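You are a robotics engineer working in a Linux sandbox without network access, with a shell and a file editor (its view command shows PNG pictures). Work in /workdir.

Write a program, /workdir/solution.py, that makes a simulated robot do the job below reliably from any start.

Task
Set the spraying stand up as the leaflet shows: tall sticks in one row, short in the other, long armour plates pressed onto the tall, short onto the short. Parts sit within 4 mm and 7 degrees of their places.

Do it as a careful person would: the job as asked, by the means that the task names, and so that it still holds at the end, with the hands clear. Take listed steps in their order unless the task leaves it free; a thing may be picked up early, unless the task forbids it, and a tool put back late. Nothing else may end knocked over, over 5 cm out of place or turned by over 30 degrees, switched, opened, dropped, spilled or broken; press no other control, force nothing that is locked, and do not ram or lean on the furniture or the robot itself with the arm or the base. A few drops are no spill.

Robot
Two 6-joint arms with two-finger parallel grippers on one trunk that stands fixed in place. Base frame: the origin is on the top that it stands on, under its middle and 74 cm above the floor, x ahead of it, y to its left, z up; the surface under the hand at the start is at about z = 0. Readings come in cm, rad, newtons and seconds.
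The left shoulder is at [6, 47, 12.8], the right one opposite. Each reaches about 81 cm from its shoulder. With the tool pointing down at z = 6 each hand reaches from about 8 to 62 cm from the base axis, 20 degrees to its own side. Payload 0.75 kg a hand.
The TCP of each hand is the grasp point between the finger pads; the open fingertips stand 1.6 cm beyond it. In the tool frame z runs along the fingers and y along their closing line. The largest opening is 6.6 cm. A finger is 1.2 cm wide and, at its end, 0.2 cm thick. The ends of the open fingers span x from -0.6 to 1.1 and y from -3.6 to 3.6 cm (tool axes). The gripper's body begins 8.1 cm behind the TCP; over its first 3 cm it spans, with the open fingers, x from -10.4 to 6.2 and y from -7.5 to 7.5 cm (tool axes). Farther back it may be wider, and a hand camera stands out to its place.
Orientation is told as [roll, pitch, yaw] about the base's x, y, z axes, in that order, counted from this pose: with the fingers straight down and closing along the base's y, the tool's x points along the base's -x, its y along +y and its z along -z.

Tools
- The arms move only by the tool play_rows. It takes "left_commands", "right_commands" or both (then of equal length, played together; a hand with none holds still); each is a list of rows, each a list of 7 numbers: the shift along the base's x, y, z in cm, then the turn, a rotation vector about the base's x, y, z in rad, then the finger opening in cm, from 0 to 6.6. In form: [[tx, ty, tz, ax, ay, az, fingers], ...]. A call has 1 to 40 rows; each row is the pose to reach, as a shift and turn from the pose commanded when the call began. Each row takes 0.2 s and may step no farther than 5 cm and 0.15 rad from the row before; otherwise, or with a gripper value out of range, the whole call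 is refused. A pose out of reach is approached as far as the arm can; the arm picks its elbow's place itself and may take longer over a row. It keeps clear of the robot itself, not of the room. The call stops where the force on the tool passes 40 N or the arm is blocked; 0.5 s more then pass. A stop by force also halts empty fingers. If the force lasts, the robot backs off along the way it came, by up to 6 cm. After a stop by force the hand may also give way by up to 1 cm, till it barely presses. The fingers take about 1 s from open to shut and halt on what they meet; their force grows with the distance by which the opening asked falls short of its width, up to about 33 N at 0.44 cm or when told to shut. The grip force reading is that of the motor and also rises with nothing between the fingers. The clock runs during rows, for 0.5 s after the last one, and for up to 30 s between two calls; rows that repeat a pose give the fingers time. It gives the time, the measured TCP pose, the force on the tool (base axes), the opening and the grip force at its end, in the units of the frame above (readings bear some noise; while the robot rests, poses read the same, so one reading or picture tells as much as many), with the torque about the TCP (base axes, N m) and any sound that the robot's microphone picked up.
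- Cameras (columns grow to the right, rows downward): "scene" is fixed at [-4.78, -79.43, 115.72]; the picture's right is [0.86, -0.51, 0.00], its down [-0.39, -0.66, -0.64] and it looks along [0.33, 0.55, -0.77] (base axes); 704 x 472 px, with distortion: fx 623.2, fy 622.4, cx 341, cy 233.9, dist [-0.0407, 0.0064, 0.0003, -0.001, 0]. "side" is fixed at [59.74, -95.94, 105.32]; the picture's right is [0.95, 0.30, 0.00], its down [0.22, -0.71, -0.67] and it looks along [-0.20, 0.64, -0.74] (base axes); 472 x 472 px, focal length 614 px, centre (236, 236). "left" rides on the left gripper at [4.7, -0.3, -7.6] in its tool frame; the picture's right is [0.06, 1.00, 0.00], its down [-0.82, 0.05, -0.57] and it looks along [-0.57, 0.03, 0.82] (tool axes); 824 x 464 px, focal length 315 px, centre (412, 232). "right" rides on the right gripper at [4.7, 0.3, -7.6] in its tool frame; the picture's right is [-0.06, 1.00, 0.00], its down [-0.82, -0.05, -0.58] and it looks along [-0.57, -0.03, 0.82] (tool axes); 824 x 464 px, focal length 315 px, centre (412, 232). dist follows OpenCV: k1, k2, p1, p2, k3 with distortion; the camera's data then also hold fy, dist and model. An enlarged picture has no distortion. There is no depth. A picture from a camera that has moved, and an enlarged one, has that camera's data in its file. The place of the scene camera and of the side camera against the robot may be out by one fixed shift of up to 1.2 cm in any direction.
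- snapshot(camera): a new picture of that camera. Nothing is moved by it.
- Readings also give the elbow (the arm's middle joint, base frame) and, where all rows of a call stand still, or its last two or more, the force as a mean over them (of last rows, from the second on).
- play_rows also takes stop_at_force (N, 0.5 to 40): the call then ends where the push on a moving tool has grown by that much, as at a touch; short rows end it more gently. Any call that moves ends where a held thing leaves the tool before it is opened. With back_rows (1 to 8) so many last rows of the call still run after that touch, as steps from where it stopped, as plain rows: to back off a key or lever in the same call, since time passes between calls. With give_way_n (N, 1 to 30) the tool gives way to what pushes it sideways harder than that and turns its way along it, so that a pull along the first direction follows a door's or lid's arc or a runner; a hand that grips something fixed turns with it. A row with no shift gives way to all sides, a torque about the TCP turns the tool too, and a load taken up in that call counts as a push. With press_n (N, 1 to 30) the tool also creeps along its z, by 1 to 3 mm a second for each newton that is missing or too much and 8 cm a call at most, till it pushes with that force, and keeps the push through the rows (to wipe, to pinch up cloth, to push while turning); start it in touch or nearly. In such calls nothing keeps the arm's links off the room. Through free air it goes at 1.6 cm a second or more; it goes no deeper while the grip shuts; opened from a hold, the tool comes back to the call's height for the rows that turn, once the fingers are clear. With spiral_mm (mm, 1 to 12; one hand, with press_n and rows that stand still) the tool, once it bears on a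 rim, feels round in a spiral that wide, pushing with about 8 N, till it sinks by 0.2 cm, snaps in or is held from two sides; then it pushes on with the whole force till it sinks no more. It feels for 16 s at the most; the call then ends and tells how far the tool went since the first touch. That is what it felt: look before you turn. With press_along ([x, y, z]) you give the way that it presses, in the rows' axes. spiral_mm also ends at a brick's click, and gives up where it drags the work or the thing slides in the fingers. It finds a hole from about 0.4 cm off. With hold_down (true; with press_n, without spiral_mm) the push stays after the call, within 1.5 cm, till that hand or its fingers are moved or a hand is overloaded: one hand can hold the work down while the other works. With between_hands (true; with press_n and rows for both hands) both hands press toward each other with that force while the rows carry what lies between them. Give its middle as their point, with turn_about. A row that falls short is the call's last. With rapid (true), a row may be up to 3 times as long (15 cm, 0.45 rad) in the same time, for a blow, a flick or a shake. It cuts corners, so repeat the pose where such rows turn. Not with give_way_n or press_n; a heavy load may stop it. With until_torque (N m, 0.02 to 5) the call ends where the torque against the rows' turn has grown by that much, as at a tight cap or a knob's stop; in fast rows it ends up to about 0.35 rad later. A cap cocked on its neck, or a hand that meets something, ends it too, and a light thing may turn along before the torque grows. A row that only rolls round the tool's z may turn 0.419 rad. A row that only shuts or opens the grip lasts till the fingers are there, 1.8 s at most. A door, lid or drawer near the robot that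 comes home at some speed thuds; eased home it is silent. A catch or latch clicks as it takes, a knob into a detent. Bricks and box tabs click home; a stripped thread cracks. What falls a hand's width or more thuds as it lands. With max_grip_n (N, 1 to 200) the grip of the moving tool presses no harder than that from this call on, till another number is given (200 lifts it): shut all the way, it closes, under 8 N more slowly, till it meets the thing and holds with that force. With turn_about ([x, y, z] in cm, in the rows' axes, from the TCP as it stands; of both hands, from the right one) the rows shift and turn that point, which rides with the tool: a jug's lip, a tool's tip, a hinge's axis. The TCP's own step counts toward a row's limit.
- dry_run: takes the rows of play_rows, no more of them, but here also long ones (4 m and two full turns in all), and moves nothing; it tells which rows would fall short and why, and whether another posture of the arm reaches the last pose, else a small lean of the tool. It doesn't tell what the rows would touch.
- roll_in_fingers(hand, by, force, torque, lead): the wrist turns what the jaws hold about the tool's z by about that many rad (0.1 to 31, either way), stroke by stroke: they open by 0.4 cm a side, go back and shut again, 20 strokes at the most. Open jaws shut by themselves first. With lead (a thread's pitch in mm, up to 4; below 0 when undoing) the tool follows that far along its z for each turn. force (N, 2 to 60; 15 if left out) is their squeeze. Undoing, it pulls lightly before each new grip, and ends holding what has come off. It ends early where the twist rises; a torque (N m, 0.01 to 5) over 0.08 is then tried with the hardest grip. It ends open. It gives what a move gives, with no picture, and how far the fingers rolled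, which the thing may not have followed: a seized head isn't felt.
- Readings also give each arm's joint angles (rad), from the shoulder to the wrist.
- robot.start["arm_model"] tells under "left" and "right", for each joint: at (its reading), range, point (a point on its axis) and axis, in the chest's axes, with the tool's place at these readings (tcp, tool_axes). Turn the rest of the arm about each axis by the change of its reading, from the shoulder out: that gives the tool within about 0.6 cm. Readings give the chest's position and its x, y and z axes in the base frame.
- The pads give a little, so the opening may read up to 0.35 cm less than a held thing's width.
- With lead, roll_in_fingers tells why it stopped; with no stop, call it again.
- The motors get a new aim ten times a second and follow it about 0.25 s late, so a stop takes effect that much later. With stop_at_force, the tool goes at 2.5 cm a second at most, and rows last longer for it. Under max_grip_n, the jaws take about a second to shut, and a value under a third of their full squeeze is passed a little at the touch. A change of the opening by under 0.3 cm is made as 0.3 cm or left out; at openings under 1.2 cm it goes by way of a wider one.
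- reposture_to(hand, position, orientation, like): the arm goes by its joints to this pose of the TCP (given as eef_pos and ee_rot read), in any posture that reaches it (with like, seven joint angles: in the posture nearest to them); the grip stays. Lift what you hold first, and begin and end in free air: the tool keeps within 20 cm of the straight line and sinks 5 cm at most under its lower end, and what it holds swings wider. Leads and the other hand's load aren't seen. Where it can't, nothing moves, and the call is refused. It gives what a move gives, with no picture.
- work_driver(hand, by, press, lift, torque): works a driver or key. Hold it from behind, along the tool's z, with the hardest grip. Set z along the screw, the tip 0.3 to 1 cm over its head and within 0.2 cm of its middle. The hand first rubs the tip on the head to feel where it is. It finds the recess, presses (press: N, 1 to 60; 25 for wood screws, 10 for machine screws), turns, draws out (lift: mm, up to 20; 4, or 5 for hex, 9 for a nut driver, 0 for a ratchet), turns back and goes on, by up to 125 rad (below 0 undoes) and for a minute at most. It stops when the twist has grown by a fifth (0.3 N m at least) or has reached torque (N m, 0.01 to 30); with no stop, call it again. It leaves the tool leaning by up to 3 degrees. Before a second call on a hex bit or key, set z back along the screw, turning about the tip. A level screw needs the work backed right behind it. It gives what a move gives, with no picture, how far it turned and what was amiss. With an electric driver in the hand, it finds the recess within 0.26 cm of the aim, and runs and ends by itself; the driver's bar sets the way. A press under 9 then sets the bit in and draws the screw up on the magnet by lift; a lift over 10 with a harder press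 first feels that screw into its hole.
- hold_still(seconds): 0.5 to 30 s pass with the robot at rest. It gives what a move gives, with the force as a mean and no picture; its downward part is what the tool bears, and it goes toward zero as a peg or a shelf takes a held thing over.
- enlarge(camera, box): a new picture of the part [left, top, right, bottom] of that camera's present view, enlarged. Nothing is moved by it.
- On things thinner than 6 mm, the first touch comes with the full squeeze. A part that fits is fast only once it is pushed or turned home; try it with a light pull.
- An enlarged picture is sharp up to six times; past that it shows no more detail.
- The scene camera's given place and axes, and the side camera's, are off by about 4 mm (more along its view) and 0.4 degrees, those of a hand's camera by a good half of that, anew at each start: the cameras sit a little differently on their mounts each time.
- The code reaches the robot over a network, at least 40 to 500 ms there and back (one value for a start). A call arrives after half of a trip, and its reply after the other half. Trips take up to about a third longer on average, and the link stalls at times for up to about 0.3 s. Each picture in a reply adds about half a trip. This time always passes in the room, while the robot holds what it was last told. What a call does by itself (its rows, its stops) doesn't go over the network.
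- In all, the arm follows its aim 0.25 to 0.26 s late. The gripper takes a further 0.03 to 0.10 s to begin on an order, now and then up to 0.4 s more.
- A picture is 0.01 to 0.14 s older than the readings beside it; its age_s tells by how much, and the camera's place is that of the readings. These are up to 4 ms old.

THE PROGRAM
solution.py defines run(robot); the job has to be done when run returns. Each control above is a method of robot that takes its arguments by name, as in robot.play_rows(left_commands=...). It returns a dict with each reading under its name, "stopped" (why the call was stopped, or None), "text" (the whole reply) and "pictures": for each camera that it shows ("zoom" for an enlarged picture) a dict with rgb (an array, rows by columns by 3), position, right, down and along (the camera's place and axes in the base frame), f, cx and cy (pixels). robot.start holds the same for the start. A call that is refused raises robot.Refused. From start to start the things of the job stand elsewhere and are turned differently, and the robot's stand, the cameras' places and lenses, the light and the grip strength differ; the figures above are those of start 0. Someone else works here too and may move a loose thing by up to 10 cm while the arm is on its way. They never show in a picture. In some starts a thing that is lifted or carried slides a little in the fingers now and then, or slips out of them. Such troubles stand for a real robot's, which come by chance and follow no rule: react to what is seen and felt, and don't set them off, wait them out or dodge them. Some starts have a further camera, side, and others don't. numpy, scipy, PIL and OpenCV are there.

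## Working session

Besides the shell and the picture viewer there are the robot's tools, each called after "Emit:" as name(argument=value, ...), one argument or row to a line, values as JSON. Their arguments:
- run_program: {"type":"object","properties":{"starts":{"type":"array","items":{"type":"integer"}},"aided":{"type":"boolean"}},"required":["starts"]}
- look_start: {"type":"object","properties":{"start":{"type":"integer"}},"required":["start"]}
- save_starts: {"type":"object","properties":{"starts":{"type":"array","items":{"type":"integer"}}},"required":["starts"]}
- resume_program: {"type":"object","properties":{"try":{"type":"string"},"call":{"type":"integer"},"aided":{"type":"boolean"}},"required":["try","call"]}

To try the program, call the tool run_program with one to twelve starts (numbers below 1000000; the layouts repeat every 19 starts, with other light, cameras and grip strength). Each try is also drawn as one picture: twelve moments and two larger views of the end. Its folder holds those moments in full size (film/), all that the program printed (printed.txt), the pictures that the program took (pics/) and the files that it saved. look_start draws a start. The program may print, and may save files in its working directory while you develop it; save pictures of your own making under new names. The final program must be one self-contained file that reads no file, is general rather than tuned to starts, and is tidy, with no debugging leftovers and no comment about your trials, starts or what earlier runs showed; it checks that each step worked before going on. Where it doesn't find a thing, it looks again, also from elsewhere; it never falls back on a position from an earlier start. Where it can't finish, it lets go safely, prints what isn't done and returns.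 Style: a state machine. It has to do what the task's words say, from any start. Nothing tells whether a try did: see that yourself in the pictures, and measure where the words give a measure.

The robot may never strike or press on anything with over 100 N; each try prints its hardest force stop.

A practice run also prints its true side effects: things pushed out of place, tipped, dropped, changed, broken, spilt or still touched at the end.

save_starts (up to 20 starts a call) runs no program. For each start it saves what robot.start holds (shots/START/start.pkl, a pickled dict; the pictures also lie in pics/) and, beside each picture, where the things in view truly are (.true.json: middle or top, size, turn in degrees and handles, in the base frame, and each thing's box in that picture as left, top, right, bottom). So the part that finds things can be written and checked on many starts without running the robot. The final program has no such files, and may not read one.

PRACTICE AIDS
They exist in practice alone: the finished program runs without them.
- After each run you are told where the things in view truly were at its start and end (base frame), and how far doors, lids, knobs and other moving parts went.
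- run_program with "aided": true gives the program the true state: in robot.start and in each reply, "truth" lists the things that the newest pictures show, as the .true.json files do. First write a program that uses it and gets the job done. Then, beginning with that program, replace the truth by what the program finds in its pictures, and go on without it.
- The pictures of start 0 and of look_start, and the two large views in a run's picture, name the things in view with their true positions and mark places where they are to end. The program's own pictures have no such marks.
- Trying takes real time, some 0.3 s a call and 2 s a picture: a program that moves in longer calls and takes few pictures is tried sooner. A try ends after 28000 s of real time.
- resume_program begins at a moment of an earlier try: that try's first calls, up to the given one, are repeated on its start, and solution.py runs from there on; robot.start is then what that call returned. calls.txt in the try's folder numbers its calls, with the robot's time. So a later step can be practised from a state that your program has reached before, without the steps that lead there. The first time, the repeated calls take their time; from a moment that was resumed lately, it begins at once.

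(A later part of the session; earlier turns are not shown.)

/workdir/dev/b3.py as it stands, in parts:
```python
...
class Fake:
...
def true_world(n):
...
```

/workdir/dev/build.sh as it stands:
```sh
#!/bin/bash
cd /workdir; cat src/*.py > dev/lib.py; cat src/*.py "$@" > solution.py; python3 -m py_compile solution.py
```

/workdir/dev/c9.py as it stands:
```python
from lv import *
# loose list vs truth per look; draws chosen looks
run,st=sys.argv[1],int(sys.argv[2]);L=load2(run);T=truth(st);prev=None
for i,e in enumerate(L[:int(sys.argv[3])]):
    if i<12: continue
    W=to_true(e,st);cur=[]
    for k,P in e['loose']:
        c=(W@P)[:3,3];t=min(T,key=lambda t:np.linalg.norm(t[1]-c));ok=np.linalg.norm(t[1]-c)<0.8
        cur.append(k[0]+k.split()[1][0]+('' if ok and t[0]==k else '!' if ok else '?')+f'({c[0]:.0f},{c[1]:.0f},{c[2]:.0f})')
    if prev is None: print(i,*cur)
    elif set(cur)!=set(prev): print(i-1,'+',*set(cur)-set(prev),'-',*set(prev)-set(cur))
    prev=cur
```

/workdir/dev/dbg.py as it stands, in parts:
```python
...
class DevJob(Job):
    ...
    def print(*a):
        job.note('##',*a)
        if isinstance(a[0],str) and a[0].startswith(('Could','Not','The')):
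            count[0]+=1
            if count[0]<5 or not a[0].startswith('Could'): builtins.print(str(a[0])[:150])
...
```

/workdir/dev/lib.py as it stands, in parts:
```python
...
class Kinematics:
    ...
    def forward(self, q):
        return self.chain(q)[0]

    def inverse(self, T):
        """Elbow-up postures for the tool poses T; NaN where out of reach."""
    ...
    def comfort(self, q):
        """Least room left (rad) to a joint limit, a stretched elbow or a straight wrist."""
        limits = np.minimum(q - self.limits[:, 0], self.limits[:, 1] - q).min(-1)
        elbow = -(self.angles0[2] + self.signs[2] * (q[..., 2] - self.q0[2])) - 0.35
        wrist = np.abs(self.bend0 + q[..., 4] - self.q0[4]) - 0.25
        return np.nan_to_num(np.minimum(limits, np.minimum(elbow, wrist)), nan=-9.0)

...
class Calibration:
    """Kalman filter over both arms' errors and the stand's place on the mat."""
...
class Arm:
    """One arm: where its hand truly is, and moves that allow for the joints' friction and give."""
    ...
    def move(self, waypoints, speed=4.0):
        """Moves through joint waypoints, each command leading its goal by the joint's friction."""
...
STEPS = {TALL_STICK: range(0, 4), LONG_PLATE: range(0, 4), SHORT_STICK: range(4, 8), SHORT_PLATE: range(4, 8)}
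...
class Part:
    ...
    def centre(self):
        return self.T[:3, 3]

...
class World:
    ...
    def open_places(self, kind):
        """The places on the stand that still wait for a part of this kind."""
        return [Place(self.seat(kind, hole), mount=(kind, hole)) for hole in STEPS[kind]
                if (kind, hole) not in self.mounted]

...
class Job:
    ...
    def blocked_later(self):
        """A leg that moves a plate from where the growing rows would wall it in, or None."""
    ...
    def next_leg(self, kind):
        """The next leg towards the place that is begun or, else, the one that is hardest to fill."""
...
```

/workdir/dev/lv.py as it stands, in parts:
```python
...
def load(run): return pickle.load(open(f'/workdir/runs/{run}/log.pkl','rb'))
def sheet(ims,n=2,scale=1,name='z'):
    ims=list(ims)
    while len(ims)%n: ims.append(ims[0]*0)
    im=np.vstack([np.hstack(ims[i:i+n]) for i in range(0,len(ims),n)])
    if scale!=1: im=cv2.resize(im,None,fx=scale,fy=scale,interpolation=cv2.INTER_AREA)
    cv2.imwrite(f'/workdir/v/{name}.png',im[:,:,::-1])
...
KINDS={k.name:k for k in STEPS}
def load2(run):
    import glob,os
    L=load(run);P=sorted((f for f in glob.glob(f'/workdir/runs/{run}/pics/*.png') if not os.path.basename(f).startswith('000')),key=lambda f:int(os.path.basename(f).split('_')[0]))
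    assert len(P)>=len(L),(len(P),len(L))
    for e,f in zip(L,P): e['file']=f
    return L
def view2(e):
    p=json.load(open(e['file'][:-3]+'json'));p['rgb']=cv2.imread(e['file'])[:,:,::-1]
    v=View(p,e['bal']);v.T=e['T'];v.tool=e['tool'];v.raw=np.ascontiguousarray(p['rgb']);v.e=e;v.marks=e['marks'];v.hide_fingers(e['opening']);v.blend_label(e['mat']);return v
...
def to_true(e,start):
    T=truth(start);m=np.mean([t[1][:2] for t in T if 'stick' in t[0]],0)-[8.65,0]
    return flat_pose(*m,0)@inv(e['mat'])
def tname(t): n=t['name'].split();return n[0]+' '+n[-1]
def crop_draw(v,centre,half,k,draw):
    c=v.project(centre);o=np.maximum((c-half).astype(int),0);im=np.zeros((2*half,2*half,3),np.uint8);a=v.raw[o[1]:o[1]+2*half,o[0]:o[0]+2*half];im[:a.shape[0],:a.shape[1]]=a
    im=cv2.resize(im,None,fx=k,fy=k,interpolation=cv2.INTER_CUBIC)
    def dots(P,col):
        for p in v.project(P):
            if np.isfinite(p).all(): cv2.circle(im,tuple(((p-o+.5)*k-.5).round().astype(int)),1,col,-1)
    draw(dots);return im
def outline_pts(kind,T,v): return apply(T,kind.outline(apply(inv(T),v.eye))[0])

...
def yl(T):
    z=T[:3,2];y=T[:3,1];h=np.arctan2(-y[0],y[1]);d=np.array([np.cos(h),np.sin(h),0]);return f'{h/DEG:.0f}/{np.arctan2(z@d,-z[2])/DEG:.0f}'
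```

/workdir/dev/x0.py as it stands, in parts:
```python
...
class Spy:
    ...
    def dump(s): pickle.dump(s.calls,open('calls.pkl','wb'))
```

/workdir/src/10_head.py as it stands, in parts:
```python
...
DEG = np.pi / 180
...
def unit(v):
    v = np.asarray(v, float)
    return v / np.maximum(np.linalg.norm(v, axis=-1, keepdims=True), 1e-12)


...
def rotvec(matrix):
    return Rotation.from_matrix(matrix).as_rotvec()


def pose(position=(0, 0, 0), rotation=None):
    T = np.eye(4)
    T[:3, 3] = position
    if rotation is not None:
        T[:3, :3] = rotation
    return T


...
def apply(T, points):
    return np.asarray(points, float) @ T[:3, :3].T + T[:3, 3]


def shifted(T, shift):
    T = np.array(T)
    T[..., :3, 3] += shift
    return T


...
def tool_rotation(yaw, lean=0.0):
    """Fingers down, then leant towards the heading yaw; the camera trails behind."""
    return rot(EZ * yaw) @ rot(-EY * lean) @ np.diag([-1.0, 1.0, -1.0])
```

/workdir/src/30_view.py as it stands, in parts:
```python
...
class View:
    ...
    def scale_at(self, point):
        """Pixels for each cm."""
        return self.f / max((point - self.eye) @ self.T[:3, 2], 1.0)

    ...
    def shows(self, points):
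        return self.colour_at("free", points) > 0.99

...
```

```bash
cd /workdir/dev; grep -n "look 6[3-8] " ../runs/016_start6/trace.txt | cut -c1-200; python3 - <<'E'
from lv import *
L=load('016_start6');C=pickle.load(open('/workdir/runs/016_start6/calls.pkl','rb'))
for n in range(L[66]['call']-1,L[67]['call']):
    c=C[n];r=c[2]
    if c[0]=='play_rows': print(n,r['t'],r['left_eef_pos'],r['left_force'],r['left_opening'],r.get('heard'),[ (t['centre'],t['yaw']) for t in r.get('truth') or [] if 'long' in t['name']])
print([(t['name'],t['centre'],t['yaw'],t['tilt']) for t in L[66]['truth']])
print([(t['name'],t['centre'],t['yaw'],t['tilt']) for t in L[67]['truth']])
E
```

```text
59:APPROACH>GRIP call 217-220 look 63 t None cpu 0.3 
60:GRIP>CARRY call 220-226 look 64 t 400.0 cpu 0.3 
61:CARRY>ALIGN call 226-228 look 65 t 404.2 cpu 0.2  hold [0.17 0.08 1.4 ] found 0.75 seen 1.00 miss [0.09 2.61]
62:ALIGN>PRESS call 228-233 look 67 t None cpu 0.6  hold [0.2  0.08 1.36] found 0.76 seen 1.00 miss [0.1  1.21]
63:PRESS>RELEASE call 233-238 look 67 t 416.3 cpu 0.0  hold [0.2  0.08 1.36] found 0.76 seen 1.00 miss [0.09 0.01]
64:RELEASE>CHECK call 238-240 look 67 t 420.3 cpu 0.0 
65:CHECK>CHOOSE call 240-241 look 68 t None cpu 0.2 [ 0.06  0.   -0.13 -0.39 -0.64  0.67]True
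66:CHOOSE>APPROACH call 241-241 look 68 t None cpu 0.1 right short stick [ 38.94 -19.56   4.6 ] up[-0. -0.  1.] w1.2 -> 7 cost 2.5 z[-0.    0.41 -0.91]
233 411.3 [38.97, 7.34, 12.74] [2.0, -2.3, 2.7] 1.71 None [([39.2, -8.0, 11.2], 90.0), ([39.1, 2.8, 11.2], -89.0), ([39.1, -2.7, 11.2], -90.0), ([39.1, 8.2, 11.7], -90.0)]
234 412.6 [39.01, 7.4, 12.32] [3.0, -4.9, 3.7] 1.71 None [([39.4, -8.1, 11.2], 99.0), ([39.1, 2.8, 11.2], -85.0), ([39.2, -2.6, 11.2], -95.0), ([39.1, 8.2, 11.3], -89.0)]
235 414.0 [39.0, 7.34, 12.29] [5.1, -5.5, 8.0] 1.71 None [([39.3, -8.0, 11.2], 99.0), ([39.1, 2.8, 11.2], -85.0), ([39.2, -2.6, 11.2], -95.0), ([39.1, 8.2, 11.3], -89.0)]
236 415.4 [38.95, 7.4, 12.17] [6.2, -7.4, 12.7] 1.71 snap [([39.3, -8.0, 11.2], 99.0), ([39.1, 2.8, 11.2], -85.0), ([39.2, -2.6, 11.2], -95.0), ([39.0, 8.2, 11.2], -89.0)]
237 416.3 [38.98, 7.36, 12.18] [6.3, -7.0, 5.6] 1.71 None [([39.3, -8.0, 11.2], 99.0), ([39.1, 2.8, 11.2], -85.0), ([39.2, -2.6, 11.2], -95.0), ([39.1, 8.2, 11.2], -89.0)]
238 418.3 [38.92, 7.37, 12.07] [2.9, -3.3, 1.1] 3.31 None [([39.3, -8.0, 11.2], 99.0), ([39.1, 2.8, 11.2], -85.0), ([39.2, -2.6, 11.2], -95.0), ([39.0, 8.2, 11.2], -89.0)]
239 420.3 [39.14, 6.99, 17.06] [-7.9, 9.8, -4.2] 3.31 None [([39.3, -8.0, 11.2], 99.0), ([39.1, 2.8, 11.2], -85.0), ([39.2, -2.6, 11.2], -95.0), ([39.0, 8.2, 11.2], -89.0)]
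[('tall painting stick', [39.2, -8.0, 6.5], -165.0, 0), ('tall painting stick', [39.1, -2.7, 6.5], -135.0, 0), ('tall painting stick', [39.1, 2.8, 6.5], -148.0, 0), ('tall painting stick', [39.2, 8.1, 6.5], -121.0, 0), ('short painting stick', [39.0, -19.0, 4.6], -90.0, 0), ('short painting stick', [39.0, -24.0, 4.6], -90.0, 0), ('short painting stick', [39.0, -29.0, 4.6], -90.0, 0), ('short painting stick', [39.0, -34.0, 4.6], -90.0, 0), ('long bent armour plate', [39.2, -8.0, 11.2], 90.0, 0), ('long bent armour plate', [39.1, 2.8, 11.2], -89.0, 0), ('long bent armour plate', [39.1, -2.7, 11.2], -90.0, 0), ('long bent armour plate', [39.1, 8.2, 12.4], -90.0, 1), ('short bent armour plate', [26.5, -1.2, 1.5], 69.0, 0), ('short bent armour plate', [26.3, -34.2, 1.5], 84.0, 0), ('short bent armour plate', [23.0, -20.1, 1.5], -138.0, 0), ('short bent armour plate', [14.2, -23.9, 0.7], 74.0, 0)]
[('tall painting stick', [39.3, -8.0, 6.5], -157.0, 0), ('tall painting stick', [39.2, -2.6, 6.5], -140.0, 0), ('tall painting stick', [39.1, 2.8, 6.5], -144.0, 0), ('tall painting stick', [39.0, 8.2, 6.5], -122.0, 0), ('short painting stick', [39.0, -19.0, 4.6], -90.0, 0), ('short painting stick', [39.0, -24.0, 4.6], -90.0, 0), ('short painting stick', [39.0, -29.0, 4.6], -90.0, 0), ('short painting stick', [39.0, -34.0, 4.6], -90.0, 0), ('long bent armour plate', [39.3, -8.0, 11.2], 99.0, 0), ('long bent armour plate', [39.1, 2.8, 11.2], -85.0, 0), ('long bent armour plate', [39.2, -2.6, 11.2], -95.0, 0), ('long bent armour plate', [39.0, 8.2, 11.2], -89.0, 0), ('short bent armour plate', [26.5, -1.2, 1.5], 69.0, 0), ('short bent armour plate', [26.3, -34.2, 1.5], 84.0, 0), ('short bent armour plate', [23.0, -20.1, 1.5], -138.0, 0), ('short bent armour plate', [14.2, -23.9, 0.7], 74.0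, 0)]
```

```bash
cd /workdir/dev; grep -v -E "^(APPROACH>GRIP|GRIP>CARRY|CARRY>ALIGN|ALIGN>(INS|PRE|SET)|INSERT>REL|PRESS>REL|RELEASE|CHECK|SET_DOWN)" ../runs/016_start3/trace.txt | cut -c1-190; python3 c9.py 016_start3 3 200
```

```text
ORIENT>CHOOSE call 0-28 look 12 t None cpu 7.5 [0, 0, 0, 0]
CHOOSE>APPROACH call 28-28 look 12 t None cpu 3.9 left tall stick [43.91 19.63  6.16] up[-0.    0.01  1.  ] w1.2 -> 0 cost 3.1 z[ 0.46  0.27 -0.85]
CHOOSE>APPROACH call 57-57 look 20 t None cpu 0.1 left tall stick [43.79 34.7   6.17] up[0. 0. 1.] w1.2 -> 1 cost 2.2 z[ 0.39 -0.1  -0.91]
CHOOSE>APPROACH call 81-81 look 28 t None cpu 0.0 left tall stick [43.87 24.63  6.18] up[-0.01  0.01  1.  ] w1.2 -> 2 cost 2.2 z[ 0.12 -0.22 -0.97]
CHOOSE>APPROACH call 108-108 look 36 t None cpu 1.7 left tall stick [43.85 29.68  6.13] up[0. 0. 1.] w1.2 -> 3 cost 2.1 z[ 0.23 -0.13 -0.97]
CHOOSE>APPROACH call 134-134 look 44 t None cpu 0.3 left long plate [26.95  1.91  1.44] up[0. 0. 1.] w1.8 -> 2 cost 3.3 z[ 0.31  0.23 -0.92]
CHOOSE>APPROACH call 163-163 look 50 t None cpu 1.0 left long plate [31.25 38.28  1.35] up[-0.01  0.02  1.  ] w1.8 -> [24.5   0.4   1.45] cost 5.4 z[-0.02 -0.   -1.  ]
CHOOSE>APPROACH call 181-181 look 55 t None cpu 0.1 right long plate [24.57  0.38  1.43] up[ 0. -0.  1.] w1.8 -> 0 cost 2.9 z[ 0.    0.13 -0.99]
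CHOOSE>APPROACH call 211-211 look 61 t None cpu 0.8 left long plate [22.44 22.73  1.49] up[-0.01  0.07  1.  ] w1.8 -> 1 cost 5.3 z[-0.42  0.27 -0.87]
CHOOSE>APPROACH call 241-241 look 67 t None cpu 0.8 left long plate [48.23 16.7   1.44] up[-0.  0.  1.] w1.8 -> 3 cost 5.7 z[-0.12 -0.36 -0.92]
CHOOSE>APPROACH call 270-270 look 74 t None cpu 0.3 right short stick [ 44.3  -23.42   4.65] up[-0.  0.  1.] w1.2 -> 7 cost 4.5 z[ 0.53  0.   -0.85]
CHOOSE>APPROACH call 299-299 look 82 t None cpu 1.8 right short stick [ 44.29 -18.4    4.58] up[0.01 0.   1.  ] w1.2 -> 6 cost 2.3 z[ 0.29  0.29 -0.91]
CHOOSE>APPROACH call 327-327 look 90 t None cpu 0.1 right short stick [ 44.4  -33.49   4.62] up[-0.  0.  1.] w1.2 -> 5 cost 2.3 z[ 0.18  0.19 -0.97]
CHOOSE>APPROACH call 351-351 look 98 t None cpu 0.0 right short stick [ 44.36 -28.46   4.6 ] up[0. 0. 1.] w1.2 -> 4 cost 2.3 z[ 0.23  0.13 -0.97]
CHOOSE>APPROACH call 378-378 look 106 t None cpu 0.4 left short plate [25.97  9.29  1.44] up[0.   0.01 1.  ] w1.8 -> 6 cost 3.1 z[-0.04 -0.12 -0.99]
CHOOSE>APPROACH call 405-405 look 113 t None cpu 1.1 right short plate [ 24.16 -24.73   1.46] up[-0.  0.  1.] w1.8 -> [24.5   0.4   1.45] cost 4.8 z[ 0. -0. -1.]
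CHOOSE>APPROACH call 425-425 look 118 t None cpu 0.1 left short plate [24.36  0.43  1.44] up[-0.  0.  1.] w1.8 -> 7 cost 2.6 z[-0. -0. -1.]
CHOOSE>APPROACH call 451-451 look 124 t None cpu 1.6 right short plate [ 51.69 -29.79   0.89] up[ 0. -1. -0.] w3.0 -> [27.54 -4.57  1.45] cost 8.7 z[ 0.5   0.   -0.87]
APPROACH>CHOOSE call 451-454 look 125 t None cpu 0.1 
CHOOSE>APPROACH call 454-454 look 125 t None cpu 1.8 right short plate [ 51.51 -29.77   0.89] up[-0. -1.  0.] w3.0 -> [27.54 -4.57  1.45] cost 9.3 z[ 0.38  0.   -0.92]
APPROACH>CHOOSE call 454-457 look 126 t None cpu 0.2 
CHOOSE>APPROACH call 457-457 look 126 t None cpu 1.1 right short plate [ 51.78 -29.77   0.72] up[-0. -0.  1.] w3.0 -> [30.5   0.46  1.45] cost 6.3 z[ 0. -0. -1.]
CHOOSE>APPROACH call 477-477 look 131 t None cpu 0.1 right short plate [30.81  0.33  1.45] up[0. 0. 1.] w1.8 -> 5 cost 2.9 z[ 0.07  0.11 -0.99]
## Could not decide which part goes where next: no short plate is in sight and in reach
CHOOSE>RECOVER call 505-505 look 137 t None cpu 1.5 
## Not done: short plate 1
FINISH>FINISH call 505-506 look 137 t 963.0 cpu 0.0 
12 ts(44,34,6) ts(44,29,6) ts(44,24,6) ts(44,19,6) ss(44,-34,5) ss(44,-29,5) ss(44,-24,5) ss(44,-19,5) lp(27,1,1) sp(26,9,1) lp(48,16,1) lp(31,38,1) lp(22,22,1) sp(24,-25,1) sp(52,-31,1) sp(44,-15,1)
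13 + - ts(44,19,6)
21 + - ts(44,34,6)
28 + sp?(37,11,4) -
29 + - ts(44,24,6)
37 + - ts(44,29,6)
45 + - lp(27,1,1)
51 + - lp(31,38,1)
53 + lp?(24,0,1) - sp(44,-15,1)
54 + lp?(24,-0,1) - lp?(24,0,1)
56 + - lp?(24,-0,1)
62 + - lp(22,22,1)
68 + - lp(48,16,1)
74 + sp(44,-15,1) -
75 + - ss(44,-24,5)
77 + - sp?(37,11,4)
82 + sp(51,-30,1) - sp(52,-31,1)
83 + - ss(44,-19,5)
91 + - ss(44,-34,5)
93 + sp(45,-15,1) - sp(44,-15,1)
97 + sp(44,-15,1) - sp(45,-15,1)
99 + - ss(44,-29,5)
107 + - sp(26,9,1)
114 + - sp(24,-25,1)
116 + sp?(24,0,1) -
119 + - sp?(24,0,1)
126 + sp(52,-30,1) - sp(51,-30,1)
127 + - sp(52,-30,1)
129 + sp?(30,0,1) -
130 + sp?(31,-0,1) - sp?(30,0,1)
132 + - sp?(31,-0,1)
```

```bash
cd /workdir/dev; cat > b4.py <<'E'
from lv import *
from b3 import true_world,Fake
def simulate(n,w=None,verbose=True,noise=0,seed=0):
    w=w or true_world(n);job=Job(Fake(n%19));job.world=w;rng=np.random.default_rng(seed);out=[];legs=0;worst=0
    for a in w.arms: a.q=a.kin.inverse(pose(a.kin.shoulder+(27,0,11),tool_rotation(0,10*DEG)))
    if noise:
        for p in w.loose:
            if isinstance(p.kind,Plate): p.T=shifted(p.T,np.r_[rng.normal(0,noise,2),0])
        for k in w.racks: w.racks[k]=shifted(w.racks[k],np.r_[rng.normal(0,noise,2),0])
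    for _ in range(45):
        kind=next((k for k in STEPS if w.open_places(k)),None)
        if kind is None: break
        leg=job.blocked_later() or job.next_leg(kind)
        if leg is None: out.append('STUCK '+str([p.centre for p in w.loose if p.kind is kind]));break
        legs+=1;worst=max(worst,leg.cost)
        if isinstance(leg.part.kind,Plate) and (not leg.place.mount or leg.cost>5):
            out.append(f"{leg.part.kind.name[0]}:{leg.arm.name[0]}({leg.part.centre[0]:.0f},{leg.part.centre[1]:.0f}){yl(leg.part.T@leg.grasp)}{'L' if leg.width>2 else ''}>{leg.place.mount[1] if leg.place.mount else 'm'} c{leg.cost:.1f}")
        if leg.place.mount: w.loose.remove(leg.part);leg.part.T=leg.place.T;w.mounted[leg.place.mount]=leg.part
        else: leg.part.T=leg.place.T
    if verbose: print(n,'legs',legs,' | '.join(out),flush=True)
    return out
if __name__=='__main__':
    for n in map(int,sys.argv[1:]): simulate(n)
E
(python3 b4.py 0 1 2 3 4 5 6 7 8 9 > /tmp/a.txt &  python3 b4.py 10 11 12 13 14 15 16 17 18 > /tmp/b.txt; wait); cat /tmp/a.txt /tmp/b.txt
```

```text
0 legs 18 l:l(26,23)-61/0>m c4.7 | l:l(48,32)-22/-5>m c6.0
1 legs 17 l:l(39,11)-24/0>m c4.7
2 legs 18 l:l(25,27)-85/0>m c5.0 | l:l(42,37)14/-7>m c6.0
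3 legs 18 l:l(23,22)-42/0>m c5.0 | s:r(52,-30)1/-14L>m c5.8 | s:r(44,-15)37/22>6 c5.2
4 legs 16 
5 legs 19 l:l(47,38)20/-37L>m c7.9 | l:l(47,18)-17/45L>m c17.4 | l:l(22,0)-150/37L>m c7.9
6 legs 16 
7 legs 18 l:l(53,28)-26/30L>m c9.0 | s:r(30,-23)-44/0>m c4.8
8 legs 18 l:l(48,16)10/0>m c5.1 | l:l(40,35)57/0>m c4.8
9 legs 16 s:r(14,-31)-2/-37L>m c7.3 | STUCK [array([47. , -1.7,  0.9])]
10 legs 18 l:l(39,18)8/0>m c5.0 | s:r(34,-35)25/0>m c4.7
11 legs 20 s:r(24,-31)3/0>m c4.7 | s:r(44,-14)81/8L>m c6.4 | s:l(19,-7)-16/23L>m c11.1 | s:r(24,0)-60/-37L>m c7.7
12 legs 16 
13 legs 16 
14 legs 18 l:l(37,39)-25/0>m c4.9 | s:r(39,-39)74/0>m c4.8 | s:r(44,-15)-161/-22>4 c5.1
15 legs 16 l:l(49,23)70/-45>1 c5.1
16 legs 16 
17 legs 17 l:l(40,21)-12/0>m c4.7
18 legs 16 
```

```bash
cd /workdir/dev; grep -A17 "^start 9 " ../v/a1.txt | grep plate;  grep -A17 "^start 5 " ../v/a1.txt | grep plate; grep -A17 "^start 11 " ../v/a1.txt | grep plate; grep -v -E "^(APPROACH>GRIP|GRIP>CARRY|CARRY>ALIGN|ALIGN>(INS|PRE|SET)|INSERT>REL|PRESS>REL|RELEASE|CHECK|SET_DOWN)" ../runs/016_start9/trace.txt | cut -c1-190; python3 - <<'E'
from lv import *
L=load2('016_start9')
print(L[20]['leaflet'][:3,3],L[20]['mat'][:3,3])
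ims=[]
P=np.array([47,-1.7,.9])
c=[(view2(e).scale_at(P),i) for i,e in enumerate(L) if e['marks'] and view2(e).shows(P[None])[0]]
for s,i in sorted(c)[::-1][:4]:
    print(i,s,L[i]['state']);ims.append(view2(L[i]).raw)
sheet(ims,2,0.8)
E
```

```text
    long bent armour plate [23.3, 4.7, 1.5] [4.4, 1.8, 1.3] 25.0 0 [0.8, 2.1]
    long bent armour plate [23.8, -8.5, 1.5] [4.4, 1.8, 1.3] -18.0 0 [0.8, 2.1]
    long bent armour plate [30.2, 31.9, 1.5] [4.4, 1.8, 1.3] 99.0 0 [0.8, 2.1]
    long bent armour plate [35.1, 18.8, 1.5] [4.4, 1.8, 1.3] -111.0 0 [0.8, 2.1]
    short bent armour plate [13.7, -30.7, 0.9] [3.0, 1.8, 1.3] 88.0 90 [0.0, 1.8]
    short bent armour plate [21.5, -21.3, 1.5] [3.0, 1.8, 1.3] -46.0 0 [0.8, 2.1]
    short bent armour plate [44.2, -41.5, 0.7] [3.0, 1.8, 1.3] 7.0 0 [0.0, 1.3]
    short bent armour plate [47.0, -1.7, 0.9] [3.0, 1.8, 1.3] -51.0 90 [0.0, 1.8]
    long bent armour plate [21.8, 37.2, 1.5] [4.4, 1.8, 1.3] 17.0 0 [0.8, 2.1]
    long bent armour plate [24.9, 0.0, 1.5] [4.4, 1.8, 1.3] -59.0 0 [0.8, 2.1]
    long bent armour plate [47.0, 17.8, 0.9] [4.4, 1.8, 1.3] 73.0 90 [0.0, 1.8]
    long bent armour plate [47.1, 38.3, 0.9] [4.4, 1.8, 1.3] 110.0 90 [0.0, 1.8]
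    short bent armour plate [18.0, 5.7, 1.5] [3.0, 1.8, 1.3] -161.0 0 [0.8, 2.1]
    short bent armour plate [21.7, -29.6, 1.5] [3.0, 1.8, 1.3] -146.0 0 [0.8, 2.1]
    short bent armour plate [26.9, -16.5, 1.5] [3.0, 1.8, 1.3] -110.0 0 [0.8, 2.1]
    short bent armour plate [43.9, -39.0, 1.5] [3.0, 1.8, 1.3] 174.0 0 [0.8, 2.1]
    long bent armour plate [19.1, -1.1, 1.2] [4.4, 1.8, 1.3] -6.0 13 [0.0, 2.3]
    long bent armour plate [23.1, 23.8, 1.5] [4.4, 1.8, 1.3] -173.0 0 [0.8, 2.1]
    long bent armour plate [38.9, 16.7, 1.5] [4.4, 1.8, 1.3] 84.0 0 [0.8, 2.1]
    long bent armour plate [51.8, 37.8, 1.2] [4.4, 1.8, 1.3] 149.0 13 [0.0, 2.3]
    short bent armour plate [19.2, -7.3, 0.9] [3.0, 1.8, 1.3] 74.0 90 [0.0, 1.8]
    short bent armour plate [24.3, -31.3, 1.5] [3.0, 1.8, 1.3] -177.0 0 [0.8, 2.1]
    short bent armour plate [43.6, -14.0, 1.5] [3.0, 1.8, 1.3] 171.0 0 [0.8, 2.1]
    short bent armour plate [43.7, -38.4, 1.5] [3.0, 1.8, 1.3] -47.0 0 [0.8, 2.1]
ORIENT>CHOOSE call 0-28 look 12 t None cpu 6.9 [0, 0, 0, 0]
CHOOSE>APPROACH call 28-28 look 12 t None cpu 0.5 left tall stick [39.56 19.57  6.19] up[0. 0. 1.] w1.2 -> 0 cost 2.7 z[ 0.51  0.14 -0.85]
CHOOSE>APPROACH call 54-54 look 20 t None cpu 0.1 left tall stick [39.63 34.65  6.13] up[0. 0. 1.] w1.2 -> 3 cost 2.2 z[ 0.35 -0.2  -0.91]
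CHOOSE>APPROACH call 81-81 look 28 t None cpu 0.1 left tall stick [39.61 29.6   6.13] up[0. 0. 1.] w1.2 -> 2 cost 2.3 z[ 0.35 -0.2  -0.91]
CHOOSE>APPROACH call 105-105 look 36 t None cpu 0.0 left tall stick [39.59 24.55  6.19] up[-0.01  0.01  1.  ] w1.2 -> 1 cost 2.3 z[ 0.28 -0.28 -0.92]
## Could not put a stick into its hole: the tall stick misses its hole
INSERT>RECOVER call 122-125 look 43 t None cpu 0.1  hold [ 0.86 -0.    2.7 ] found 0.79 seen 0.78 miss [0.57 0.94]
RECOVER>CARRY call 125-128 look 43 t 205.6 cpu 0.0  hold [ 0.86 -0.    2.7 ] found 0.79 seen 0.78 miss [1.06 3.28]
CHOOSE>APPROACH call 145-145 look 49 t None cpu 0.3 left long plate [24.27 -7.93  1.41] up[-0. -0.  1.] w1.8 -> 2 cost 2.9 z[ 0.24 -0.08 -0.97]
CHOOSE>APPROACH call 172-172 look 55 t None cpu 0.1 right long plate [23.76  5.24  1.41] up[0. 0. 1.] w1.8 -> 1 cost 2.9 z[ 0.12  0.06 -0.99]
CHOOSE>APPROACH call 205-205 look 62 t None cpu 0.1 left long plate [30.69 32.51  1.46] up[0. 0. 1.] w1.8 -> 0 cost 4.1 z[-0.08  0.49 -0.87]
APPROACH>CHOOSE call 205-208 look 63 t None cpu 0.3 
CHOOSE>APPROACH call 208-208 look 63 t None cpu 0.1 left long plate [20.85 33.9   1.44] up[ 0. -0.  1.] w1.8 -> 0 cost 4.1 z[ 0.02  0.5  -0.87]
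CHOOSE>THUMB call 244-244 look 71 t None cpu 0.0 
THUMB>CHECK call 244-260 look 72 t 396.5 cpu 0.1 
CHOOSE>APPROACH call 261-261 look 73 t None cpu 0.8 left long plate [35.63 19.36  1.44] up[ 0.01 -0.    1.  ] w1.8 -> 3 cost 5.9 z[ 0.14  0.36 -0.92]
CHOOSE>APPROACH call 292-292 look 80 t None cpu 0.1 right short stick [ 39.62 -18.48   4.59] up[-0. -0.  1.] w1.2 -> 7 cost 2.5 z[-0.    0.41 -0.91]
CHOOSE>APPROACH call 317-317 look 88 t None cpu 0.1 right short stick [ 39.59 -33.57   4.63] up[-0.01  0.    1.  ] w1.2 -> 6 cost 2.3 z[ 0.18  0.19 -0.97]
CHOOSE>APPROACH call 342-342 look 96 t None cpu 0.1 right short stick [ 39.59 -28.54   4.63] up[-0.01 -0.    1.  ] w1.2 -> 5 cost 2.3 z[ 0.18  0.18 -0.97]
CHOOSE>APPROACH call 366-366 look 104 t None cpu 0.0 right short stick [ 39.56 -23.51   4.66] up[0. 0. 1.] w1.2 -> 4 cost 2.3 z[ 0.22  0.13 -0.97]
CHOOSE>APPROACH call 392-392 look 112 t None cpu 0.3 right short plate [ 21.99 -20.76   1.45] up[ 0.   -0.01  1.  ] w1.8 -> 7 cost 4.1 z[ 0.27 -0.27 -0.92]
CHOOSE>APPROACH call 422-422 look 118 t None cpu 1.1 right short plate [ 44.82 -41.09   0.63] up[-0.01 -0.    1.  ] w3.0 -> [20.   -4.5   1.45] cost 5.9 z[-0.01 -0.01 -1.  ]
CHOOSE>APPROACH call 437-437 look 123 t None cpu 0.1 right short plate [20.12 -4.48  1.44] up[-0.  0.  1.] w1.8 -> 4 cost 2.8 z[-0.  0. -1.]
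CHOOSE>APPROACH call 467-467 look 130 t None cpu 1.2 right short plate [ 14.13 -30.23   0.88] up[ 0. -1.  0.] w3.0 -> [26.    0.5   1.45] cost 7.4 z[ 0.61 -0.03 -0.8 ]
## Could not close the fingers on the part: the short plate is not where it was
GRIP>RECOVER call 470-472 look 132 t None cpu 0.3 
RECOVER>CHOOSE call 472-474 look 133 t None cpu 0.1 
CHOOSE>APPROACH call 474-474 look 133 t None cpu 1.2 right short plate [ 14.15 -30.21   0.9 ] up[ 0.   -1.   -0.01] w3.0 -> [26.    0.5   1.45] cost 8.8 z[-0.61  0.02 -0.79]
APPROACH>CHOOSE call 474-477 look 134 t None cpu 0.3 
CHOOSE>APPROACH call 477-477 look 134 t None cpu 1.2 right short plate [ 14.15 -30.21   0.9 ] up[-0.    1.    0.01] w3.0 -> [26.    0.5   1.45] cost 9.2 z[ 0.49 -0.02 -0.87]
## Could not close the fingers on the part: the fingers do not get down to the short plate
GRIP>RECOVER call 479-485 look 136 t 742.6 cpu 0.2 
RECOVER>CHOOSE call 485-488 look 137 t None cpu 0.1 
CHOOSE>APPROACH call 488-488 look 137 t None cpu 1.4 right short plate [ 14.17 -30.21   0.9 ] up[-0.  1. -0.] w3.0 -> [20.   -4.5   1.45] cost 9.6 z[ 0.61 -0.02 -0.79]
## Could not close the fingers on the part: the fingers do not get down to the short plate
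GRIP>RECOVER call 490-496 look 139 t 755.6 cpu 0.3 
RECOVER>CHOOSE call 496-498 look 140 t None cpu 0.1 
CHOOSE>APPROACH call 498-498 look 140 t None cpu 1.4 right short plate [ 14.19 -30.21   0.88] up[-0.  1. -0.] w3.0 -> [26.    0.5   1.45] cost 10.3 z[ 0.61 -0.02 -0.79]
## Could not close the fingers on the part: the fingers do not get down to the short plate
GRIP>RECOVER call 500-505 look 142 t 765.7 cpu 0.3 
RECOVER>CHOOSE call 505-507 look 143 t None cpu 0.1 
CHOOSE>APPROACH call 507-507 look 143 t None cpu 1.8 right short plate [ 14.24 -30.21   0.85] up[-0.  1.  0.] w3.0 -> [26.    0.5   1.45] cost 11.6 z[ 0.5  -0.02 -0.87]
## Could not close the fingers on the part: the fingers do not get down to the short plate
GRIP>RECOVER call 510-515 look 145 t 782.4 cpu 0.2 
## Not done: short plate 2, short plate 3
FINISH>FINISH call 515-517 look 145 t 789.8 cpu 0.0 
[50.67 -2.5   0.  ] [31.   0.5  0. ]
42 23.33059326362785 INSERT
47 23.20593808630912 INSERT
46 22.835417547357803 ALIGN
41 22.596603595071077 ALIGN
```

View /workdir/v/z.png

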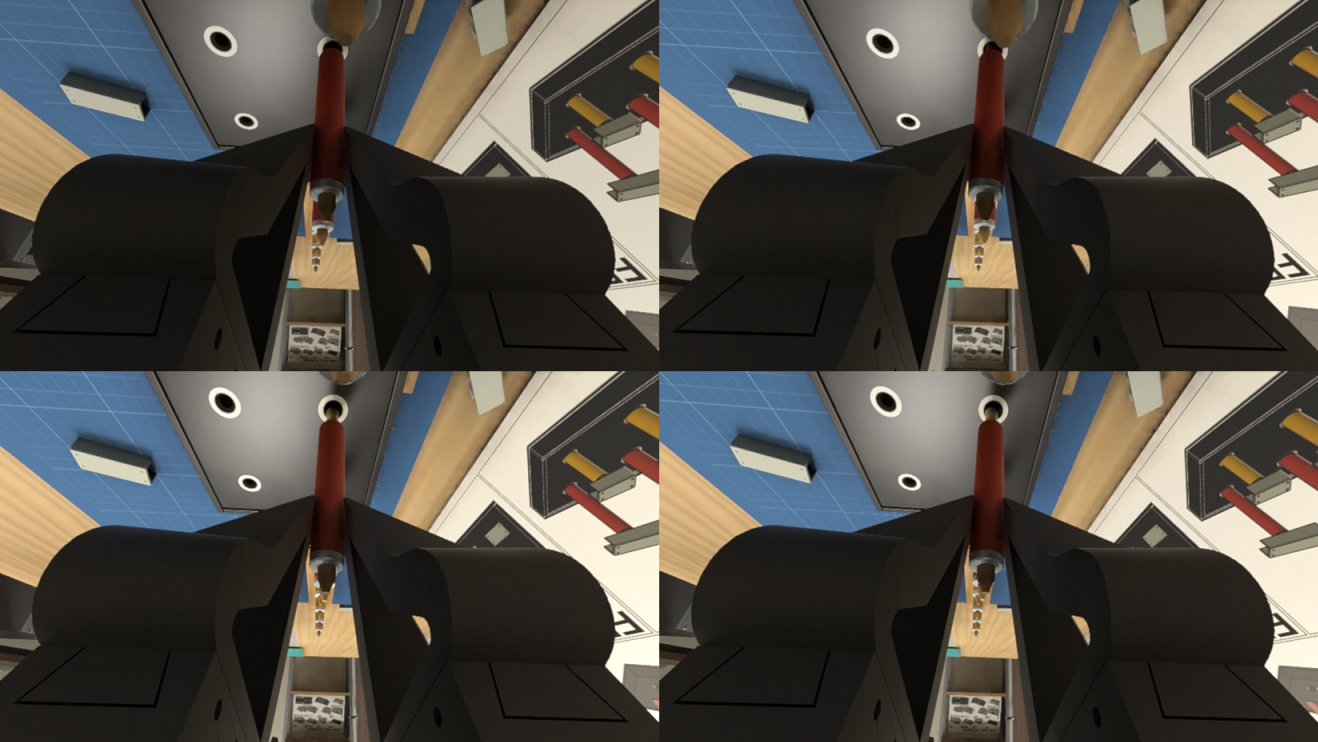

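```bash
cd /workdir/dev; cat > d3.py <<'E'
from lv import *
# usage: run start i j ...: target part estimate (before the look) vs truth, crops
run,st=sys.argv[1],int(sys.argv[2]);L=load2(run);ims=[]
for i in map(int,sys.argv[3:]):
    e=L[i];v=view2(e);W=to_true(e,st);kind=KINDS[e['target'][0]];T=e['target'][1]
    ts=[t for t in e['truth'] or [] if tname(t)==kind.name]
    t=min(ts,key=lambda t:np.linalg.norm(apply(W,T[:3,3])-t['centre'])) if ts else None
    print(i,e['state'],'marks',e['marks'],'est',(W@T)[:3,3],'z',T[:3,2],'yaw %.0f'%np.degrees(np.arctan2(T[1,0],T[0,0])),'true',t and (t['centre'],t['yaw'],t['tilt']),'tool',(W@v.tool)[:3,3],yl(v.tool))
    ims.append(crop_draw(v,T[:3,3],100,2,lambda d:d(outline_pts(kind,T,v),(0,255,0))))
sheet(ims,4,0.85)
E
python3 d3.py 016_start9 9 130 131 132 133 134 135 136 138;  python3 - <<'E'
from lv import *
L=load('016_start9');C=pickle.load(open('/workdir/runs/016_start9/calls.pkl','rb'))
for n in range(479,486):
    c=C[n];r=c[2]
    if c[0]=='play_rows': print(n,r['t'],np.round(c[1]['right_commands'][-1],2),r['right_eef_pos'],r['right_force'],r['right_opening'],r['stopped'],r['right_joint angles'])
E
```

```text
130 APPROACH marks 93 est [ 13.48 -30.73   0.88] z [-1.    0.05  0.  ] yaw 87 true ([13.7, -30.7, 0.9], 88.0, 90) tool [  9.59 -30.92   6.61] 178/-36
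131 GRIP marks 84 est [ 13.5 -30.7   0.9] z [-1.    0.05  0.  ] yaw 87 true ([13.7, -30.7, 0.9], 88.0, 90) tool [ 10.59 -30.75   4.89] 177/-37
132 RECOVER marks 85 est [ 13.5  -30.71   0.9 ] z [ 1.   -0.04 -0.01] yaw -92 true ([13.7, -30.7, 0.9], 88.0, 90) tool [ 10.68 -30.76   4.8 ] 177/-37
133 APPROACH marks 73 est [ 13.5  -30.71   0.9 ] z [ 1.   -0.04 -0.01] yaw -92 true ([13.7, -30.7, 0.9], 88.0, 90) tool [ 17.26 -30.6    5.68] -3/-38
134 APPROACH marks 185 est [ 13.5  -30.71   0.9 ] z [-1.    0.04  0.01] yaw -92 true ([13.7, -30.7, 0.9], 88.0, 90) tool [ 10.64 -30.75   6.3 ] -2/30
135 GRIP marks 146 est [ 13.51 -30.71   0.9 ] z [-1.    0.04  0.  ] yaw -92 true ([13.7, -30.7, 0.9], 88.0, 90) tool [ 11.94 -30.82   3.97] -2/30
136 RECOVER marks 253 est [ 13.52 -30.71   0.9 ] z [-1.    0.04 -0.  ] yaw -92 true ([13.7, -30.7, 0.9], 88.0, 90) tool [ 10.89 -30.11   7.91] -1/32
138 GRIP marks 165 est [ 13.54 -30.71   0.88] z [-1.    0.03 -0.01] yaw -92 true ([13.7, -30.7, 0.9], 88.0, 90) tool [ 10.8  -30.62   4.81] -2/38
479 737.6 [ 1.25  0.04 -2.33  0.01  0.   -0.    4.5 ] [10.98, -30.66, 3.58] [-0.7, -0.5, 3.3] 4.5 None [1.838, -0.316, 0.0, 2.707, -0.585, 0.97, 2.292]
481 739.0 [ 1.09  0.08 -1.92  0.    0.    0.    4.5 ] [11.01, -30.68, 3.55] [-0.9, -0.6, 4.1] 4.5 None [1.836, -0.314, 0.0, 2.707, -0.586, 0.969, 2.292]
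482 739.8 [ 1.06  0.09 -1.89  0.    0.    0.    4.5 ] [11.01, -30.68, 3.54] [0.0, -0.6, 3.8] 4.5 None [1.836, -0.314, 0.0, 2.707, -0.586, 0.969, 2.292]
483 741.4 [ 1.05  0.14  0.43 -0.   -0.04  0.01  4.5 ] [12.08, -30.63, 3.93] [-1.0, -1.9, 1.6] 4.5 None [1.817, -0.311, 0.0, 2.709, -0.635, 0.986, 2.286]
484 742.6 [ 0.01  0.1   0.    0.   -0.    0.01  4.5 ] [12.11, -30.52, 3.91] [-0.6, -2.7, 1.5] 4.5 None [1.815, -0.309, 0.0, 2.709, -0.639, 0.983, 2.286]
485 744.0 [0.  0.  0.  0.  0.  0.  5.5] [12.11, -30.52, 3.91] [0.1, 0.1, 2.0] 5.51 None [1.815, -0.309, 0.0, 2.709, -0.639, 0.983, 2.288]
```

View /workdir/v/z.png

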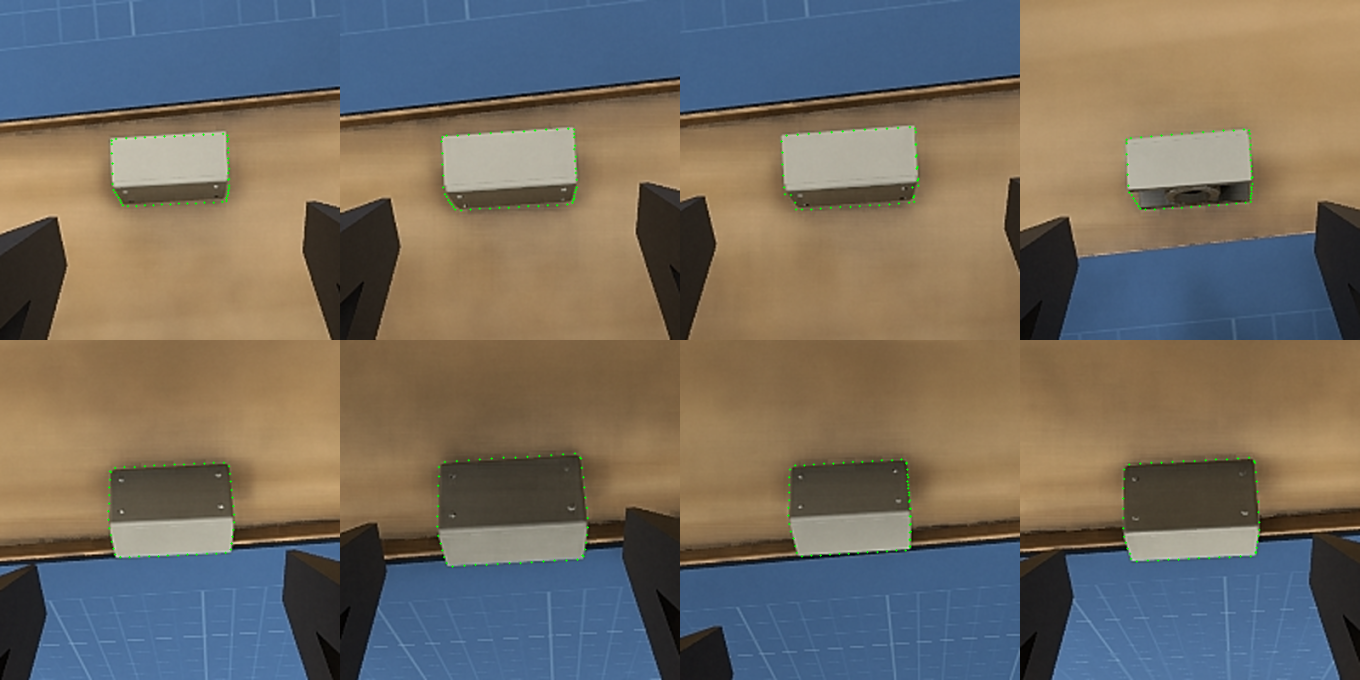

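```bash
cd /workdir; sed -n 480,486p runs/016_start9/calls.txt | cut -c1-400; python3 - <<'E'
import pickle
C=pickle.load(open('/workdir/runs/016_start9/calls.pkl','rb'))
print({k:v for k,v in C[481][2].items() if k!='truth'})
s=pickle.load(open('/workdir/shots/9/start.pkl','rb'))
print(s['arm_model']['right'])
E
grep -rl "dry_run" dev/*.py | head
```

```text
480 737.6 s play_rows
481 737.7 s snapshot
482 739.0 s play_rows
483 739.8 s play_rows
484 741.4 s play_rows
485 742.6 s play_rows
486 744.0 s play_rows
{'stopped': None, 't': 739.0, 'left_eef_pos': [32.09, 46.46, 24.52], 'left_ee_rot': [-0.019, -0.141, 0.091], 'left_force': [-0.2, -0.2, -0.4], 'left_ft_torque': [0.01, 0.02, 0.02], 'left_opening': 3.3, 'left_grasp_force': 0.0, 'left_joint angles': [0.017, -0.415, 0.0, 1.932, 0.003, 1.485, 0.106], 'left_elbow': [-0.7, 47.09, 42.7], 'right_eef_pos': [11.01, -30.68, 3.55], 'right_ee_rot': [0.04, -0.49, -0.075], 'right_force': [-0.9, -0.6, 4.1], 'right_ft_torque': [-0.17, -0.12, -0.11], 'right_opening': 4.5, 'right_grasp_force': 0.0, 'right_joint angles': [1.836, -0.314, 0.0, 2.707, -0.586, 0.969, 2.292], 'right_elbow': [6.89, -50.51, 43.21], 'right hand out of reach, approached as far as the arm can': "row 2 (row 2: the arm would meet the robot's body; short by 0.8 cm and 0.0 rad)", "right joints allow a turn about the tool's z of": [0.0, -2.094], 'chest position': [0.01, 0.0, 12.8], 'chest axes': [[1.0, 0.0, 0.0], [0.0, 1.0, 0.0], [0.0, 0.0, 1.0]]}
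{'at': [1.05959, 0.33109, 0.0, 0.97983, 0.00035, 1.84429, 1.0561], 'range': [[-3.05433, 3.05433], [-1.81514, 1.22173], [0.0, 0.0], [0.03491, 3.10669], [-3.05433, 3.05433], [-1.8326, 2.19911], [-3.05433, 3.05433]], 'point': [[6.0, -47.0, -4.8], [6.0, -47.0, 0.0], [6.0, -47.0, 0.0], [13.53, -33.58, 26.44], [22.98, -16.72, 31.57], [27.71, -8.29, 34.14], [27.64, -8.42, 23.67]], 'axis': [[0.0, 0.0, 1.0], [-0.8722, 0.4892, 0.0], [0.0, 0.0, 0.0], [-0.8722, 0.4892, 0.0], [0.4728, 0.8429, 0.2569], [-0.8722, 0.4891, 0.0004], [-0.007, -0.0118, -0.9999]], 'slides': [False, False, False, False, False, False, False], 'tcp': [27.58, -8.53, 14.17], 'tool_axes': [[-1.0, -0.0028, 0.0063], [-0.0029, 0.9999, -0.0118], [-0.0063, -0.0118, -0.9999]]}
```

```bash
cd /workdir/dev; cat > x_self.py <<'E'


import pickle,time
def run(robot):
    cal=Calibration(('left','right'),np.zeros(3));arms=[Arm(robot,n,cal) for n in('left','right')]
    rng=np.random.default_rng(int(abs(robot.start['left_eef_pos'][0])*1000));out=[];t0=time.time()
    for a in arms:
        a.move([a.kin.inverse(pose(a.kin.shoulder+(27,0,11),tool_rotation(0,10*DEG)))])
    while time.time()-t0<420:
        a=arms[rng.integers(2)]
        p=np.array([rng.uniform(2,30),a.side*rng.uniform(-15,52),rng.uniform(1.5,8)])
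        R=tool_rotation(rng.uniform(-np.pi,np.pi),rng.uniform(-55,55)*DEG)
        far=p+unit(np.r_[rng.uniform(0.3,1),-a.side*rng.uniform(-.3,.8),rng.uniform(0,1)])*14
        Ts=np.array([pose(x,R) for x in np.linspace(far,p,15)]);q=a.kin.inverse(Ts)
        if a.kin.comfort(q).min()<0.03 or np.abs(np.diff(q,axis=0)).max()>0.3: continue
        qs=np.vstack([np.linspace(a.command,q[0],9)[1:-1],q]);origin=a.kin.forward(a.command);P=a.kin.forward(qs);grip=float(rng.choice([3.3,6.6]))
        rows=np.c_[P[:,:3,3]-origin[:3,3],rotvec(P[:,:3,:3]@origin[:3,:3].T),np.full(len(P),grip)]
        try: r=robot.dry_run(**{a.name+'_commands':rows.tolist()})
        except robot.Refused as e: out.append((a.name,qs,grip,'REF'+str(e)));continue
        out.append((a.name,qs,grip,{k:v for k,v in r.items() if k!='pictures'}))
    pickle.dump(out,open('self.pkl','wb'));print(len(out))
    for o in out[:4]: print(str(o[3])[:500])
E
cd ..; dev/build.sh dev/x_self.py
```

```text
(no output)
```

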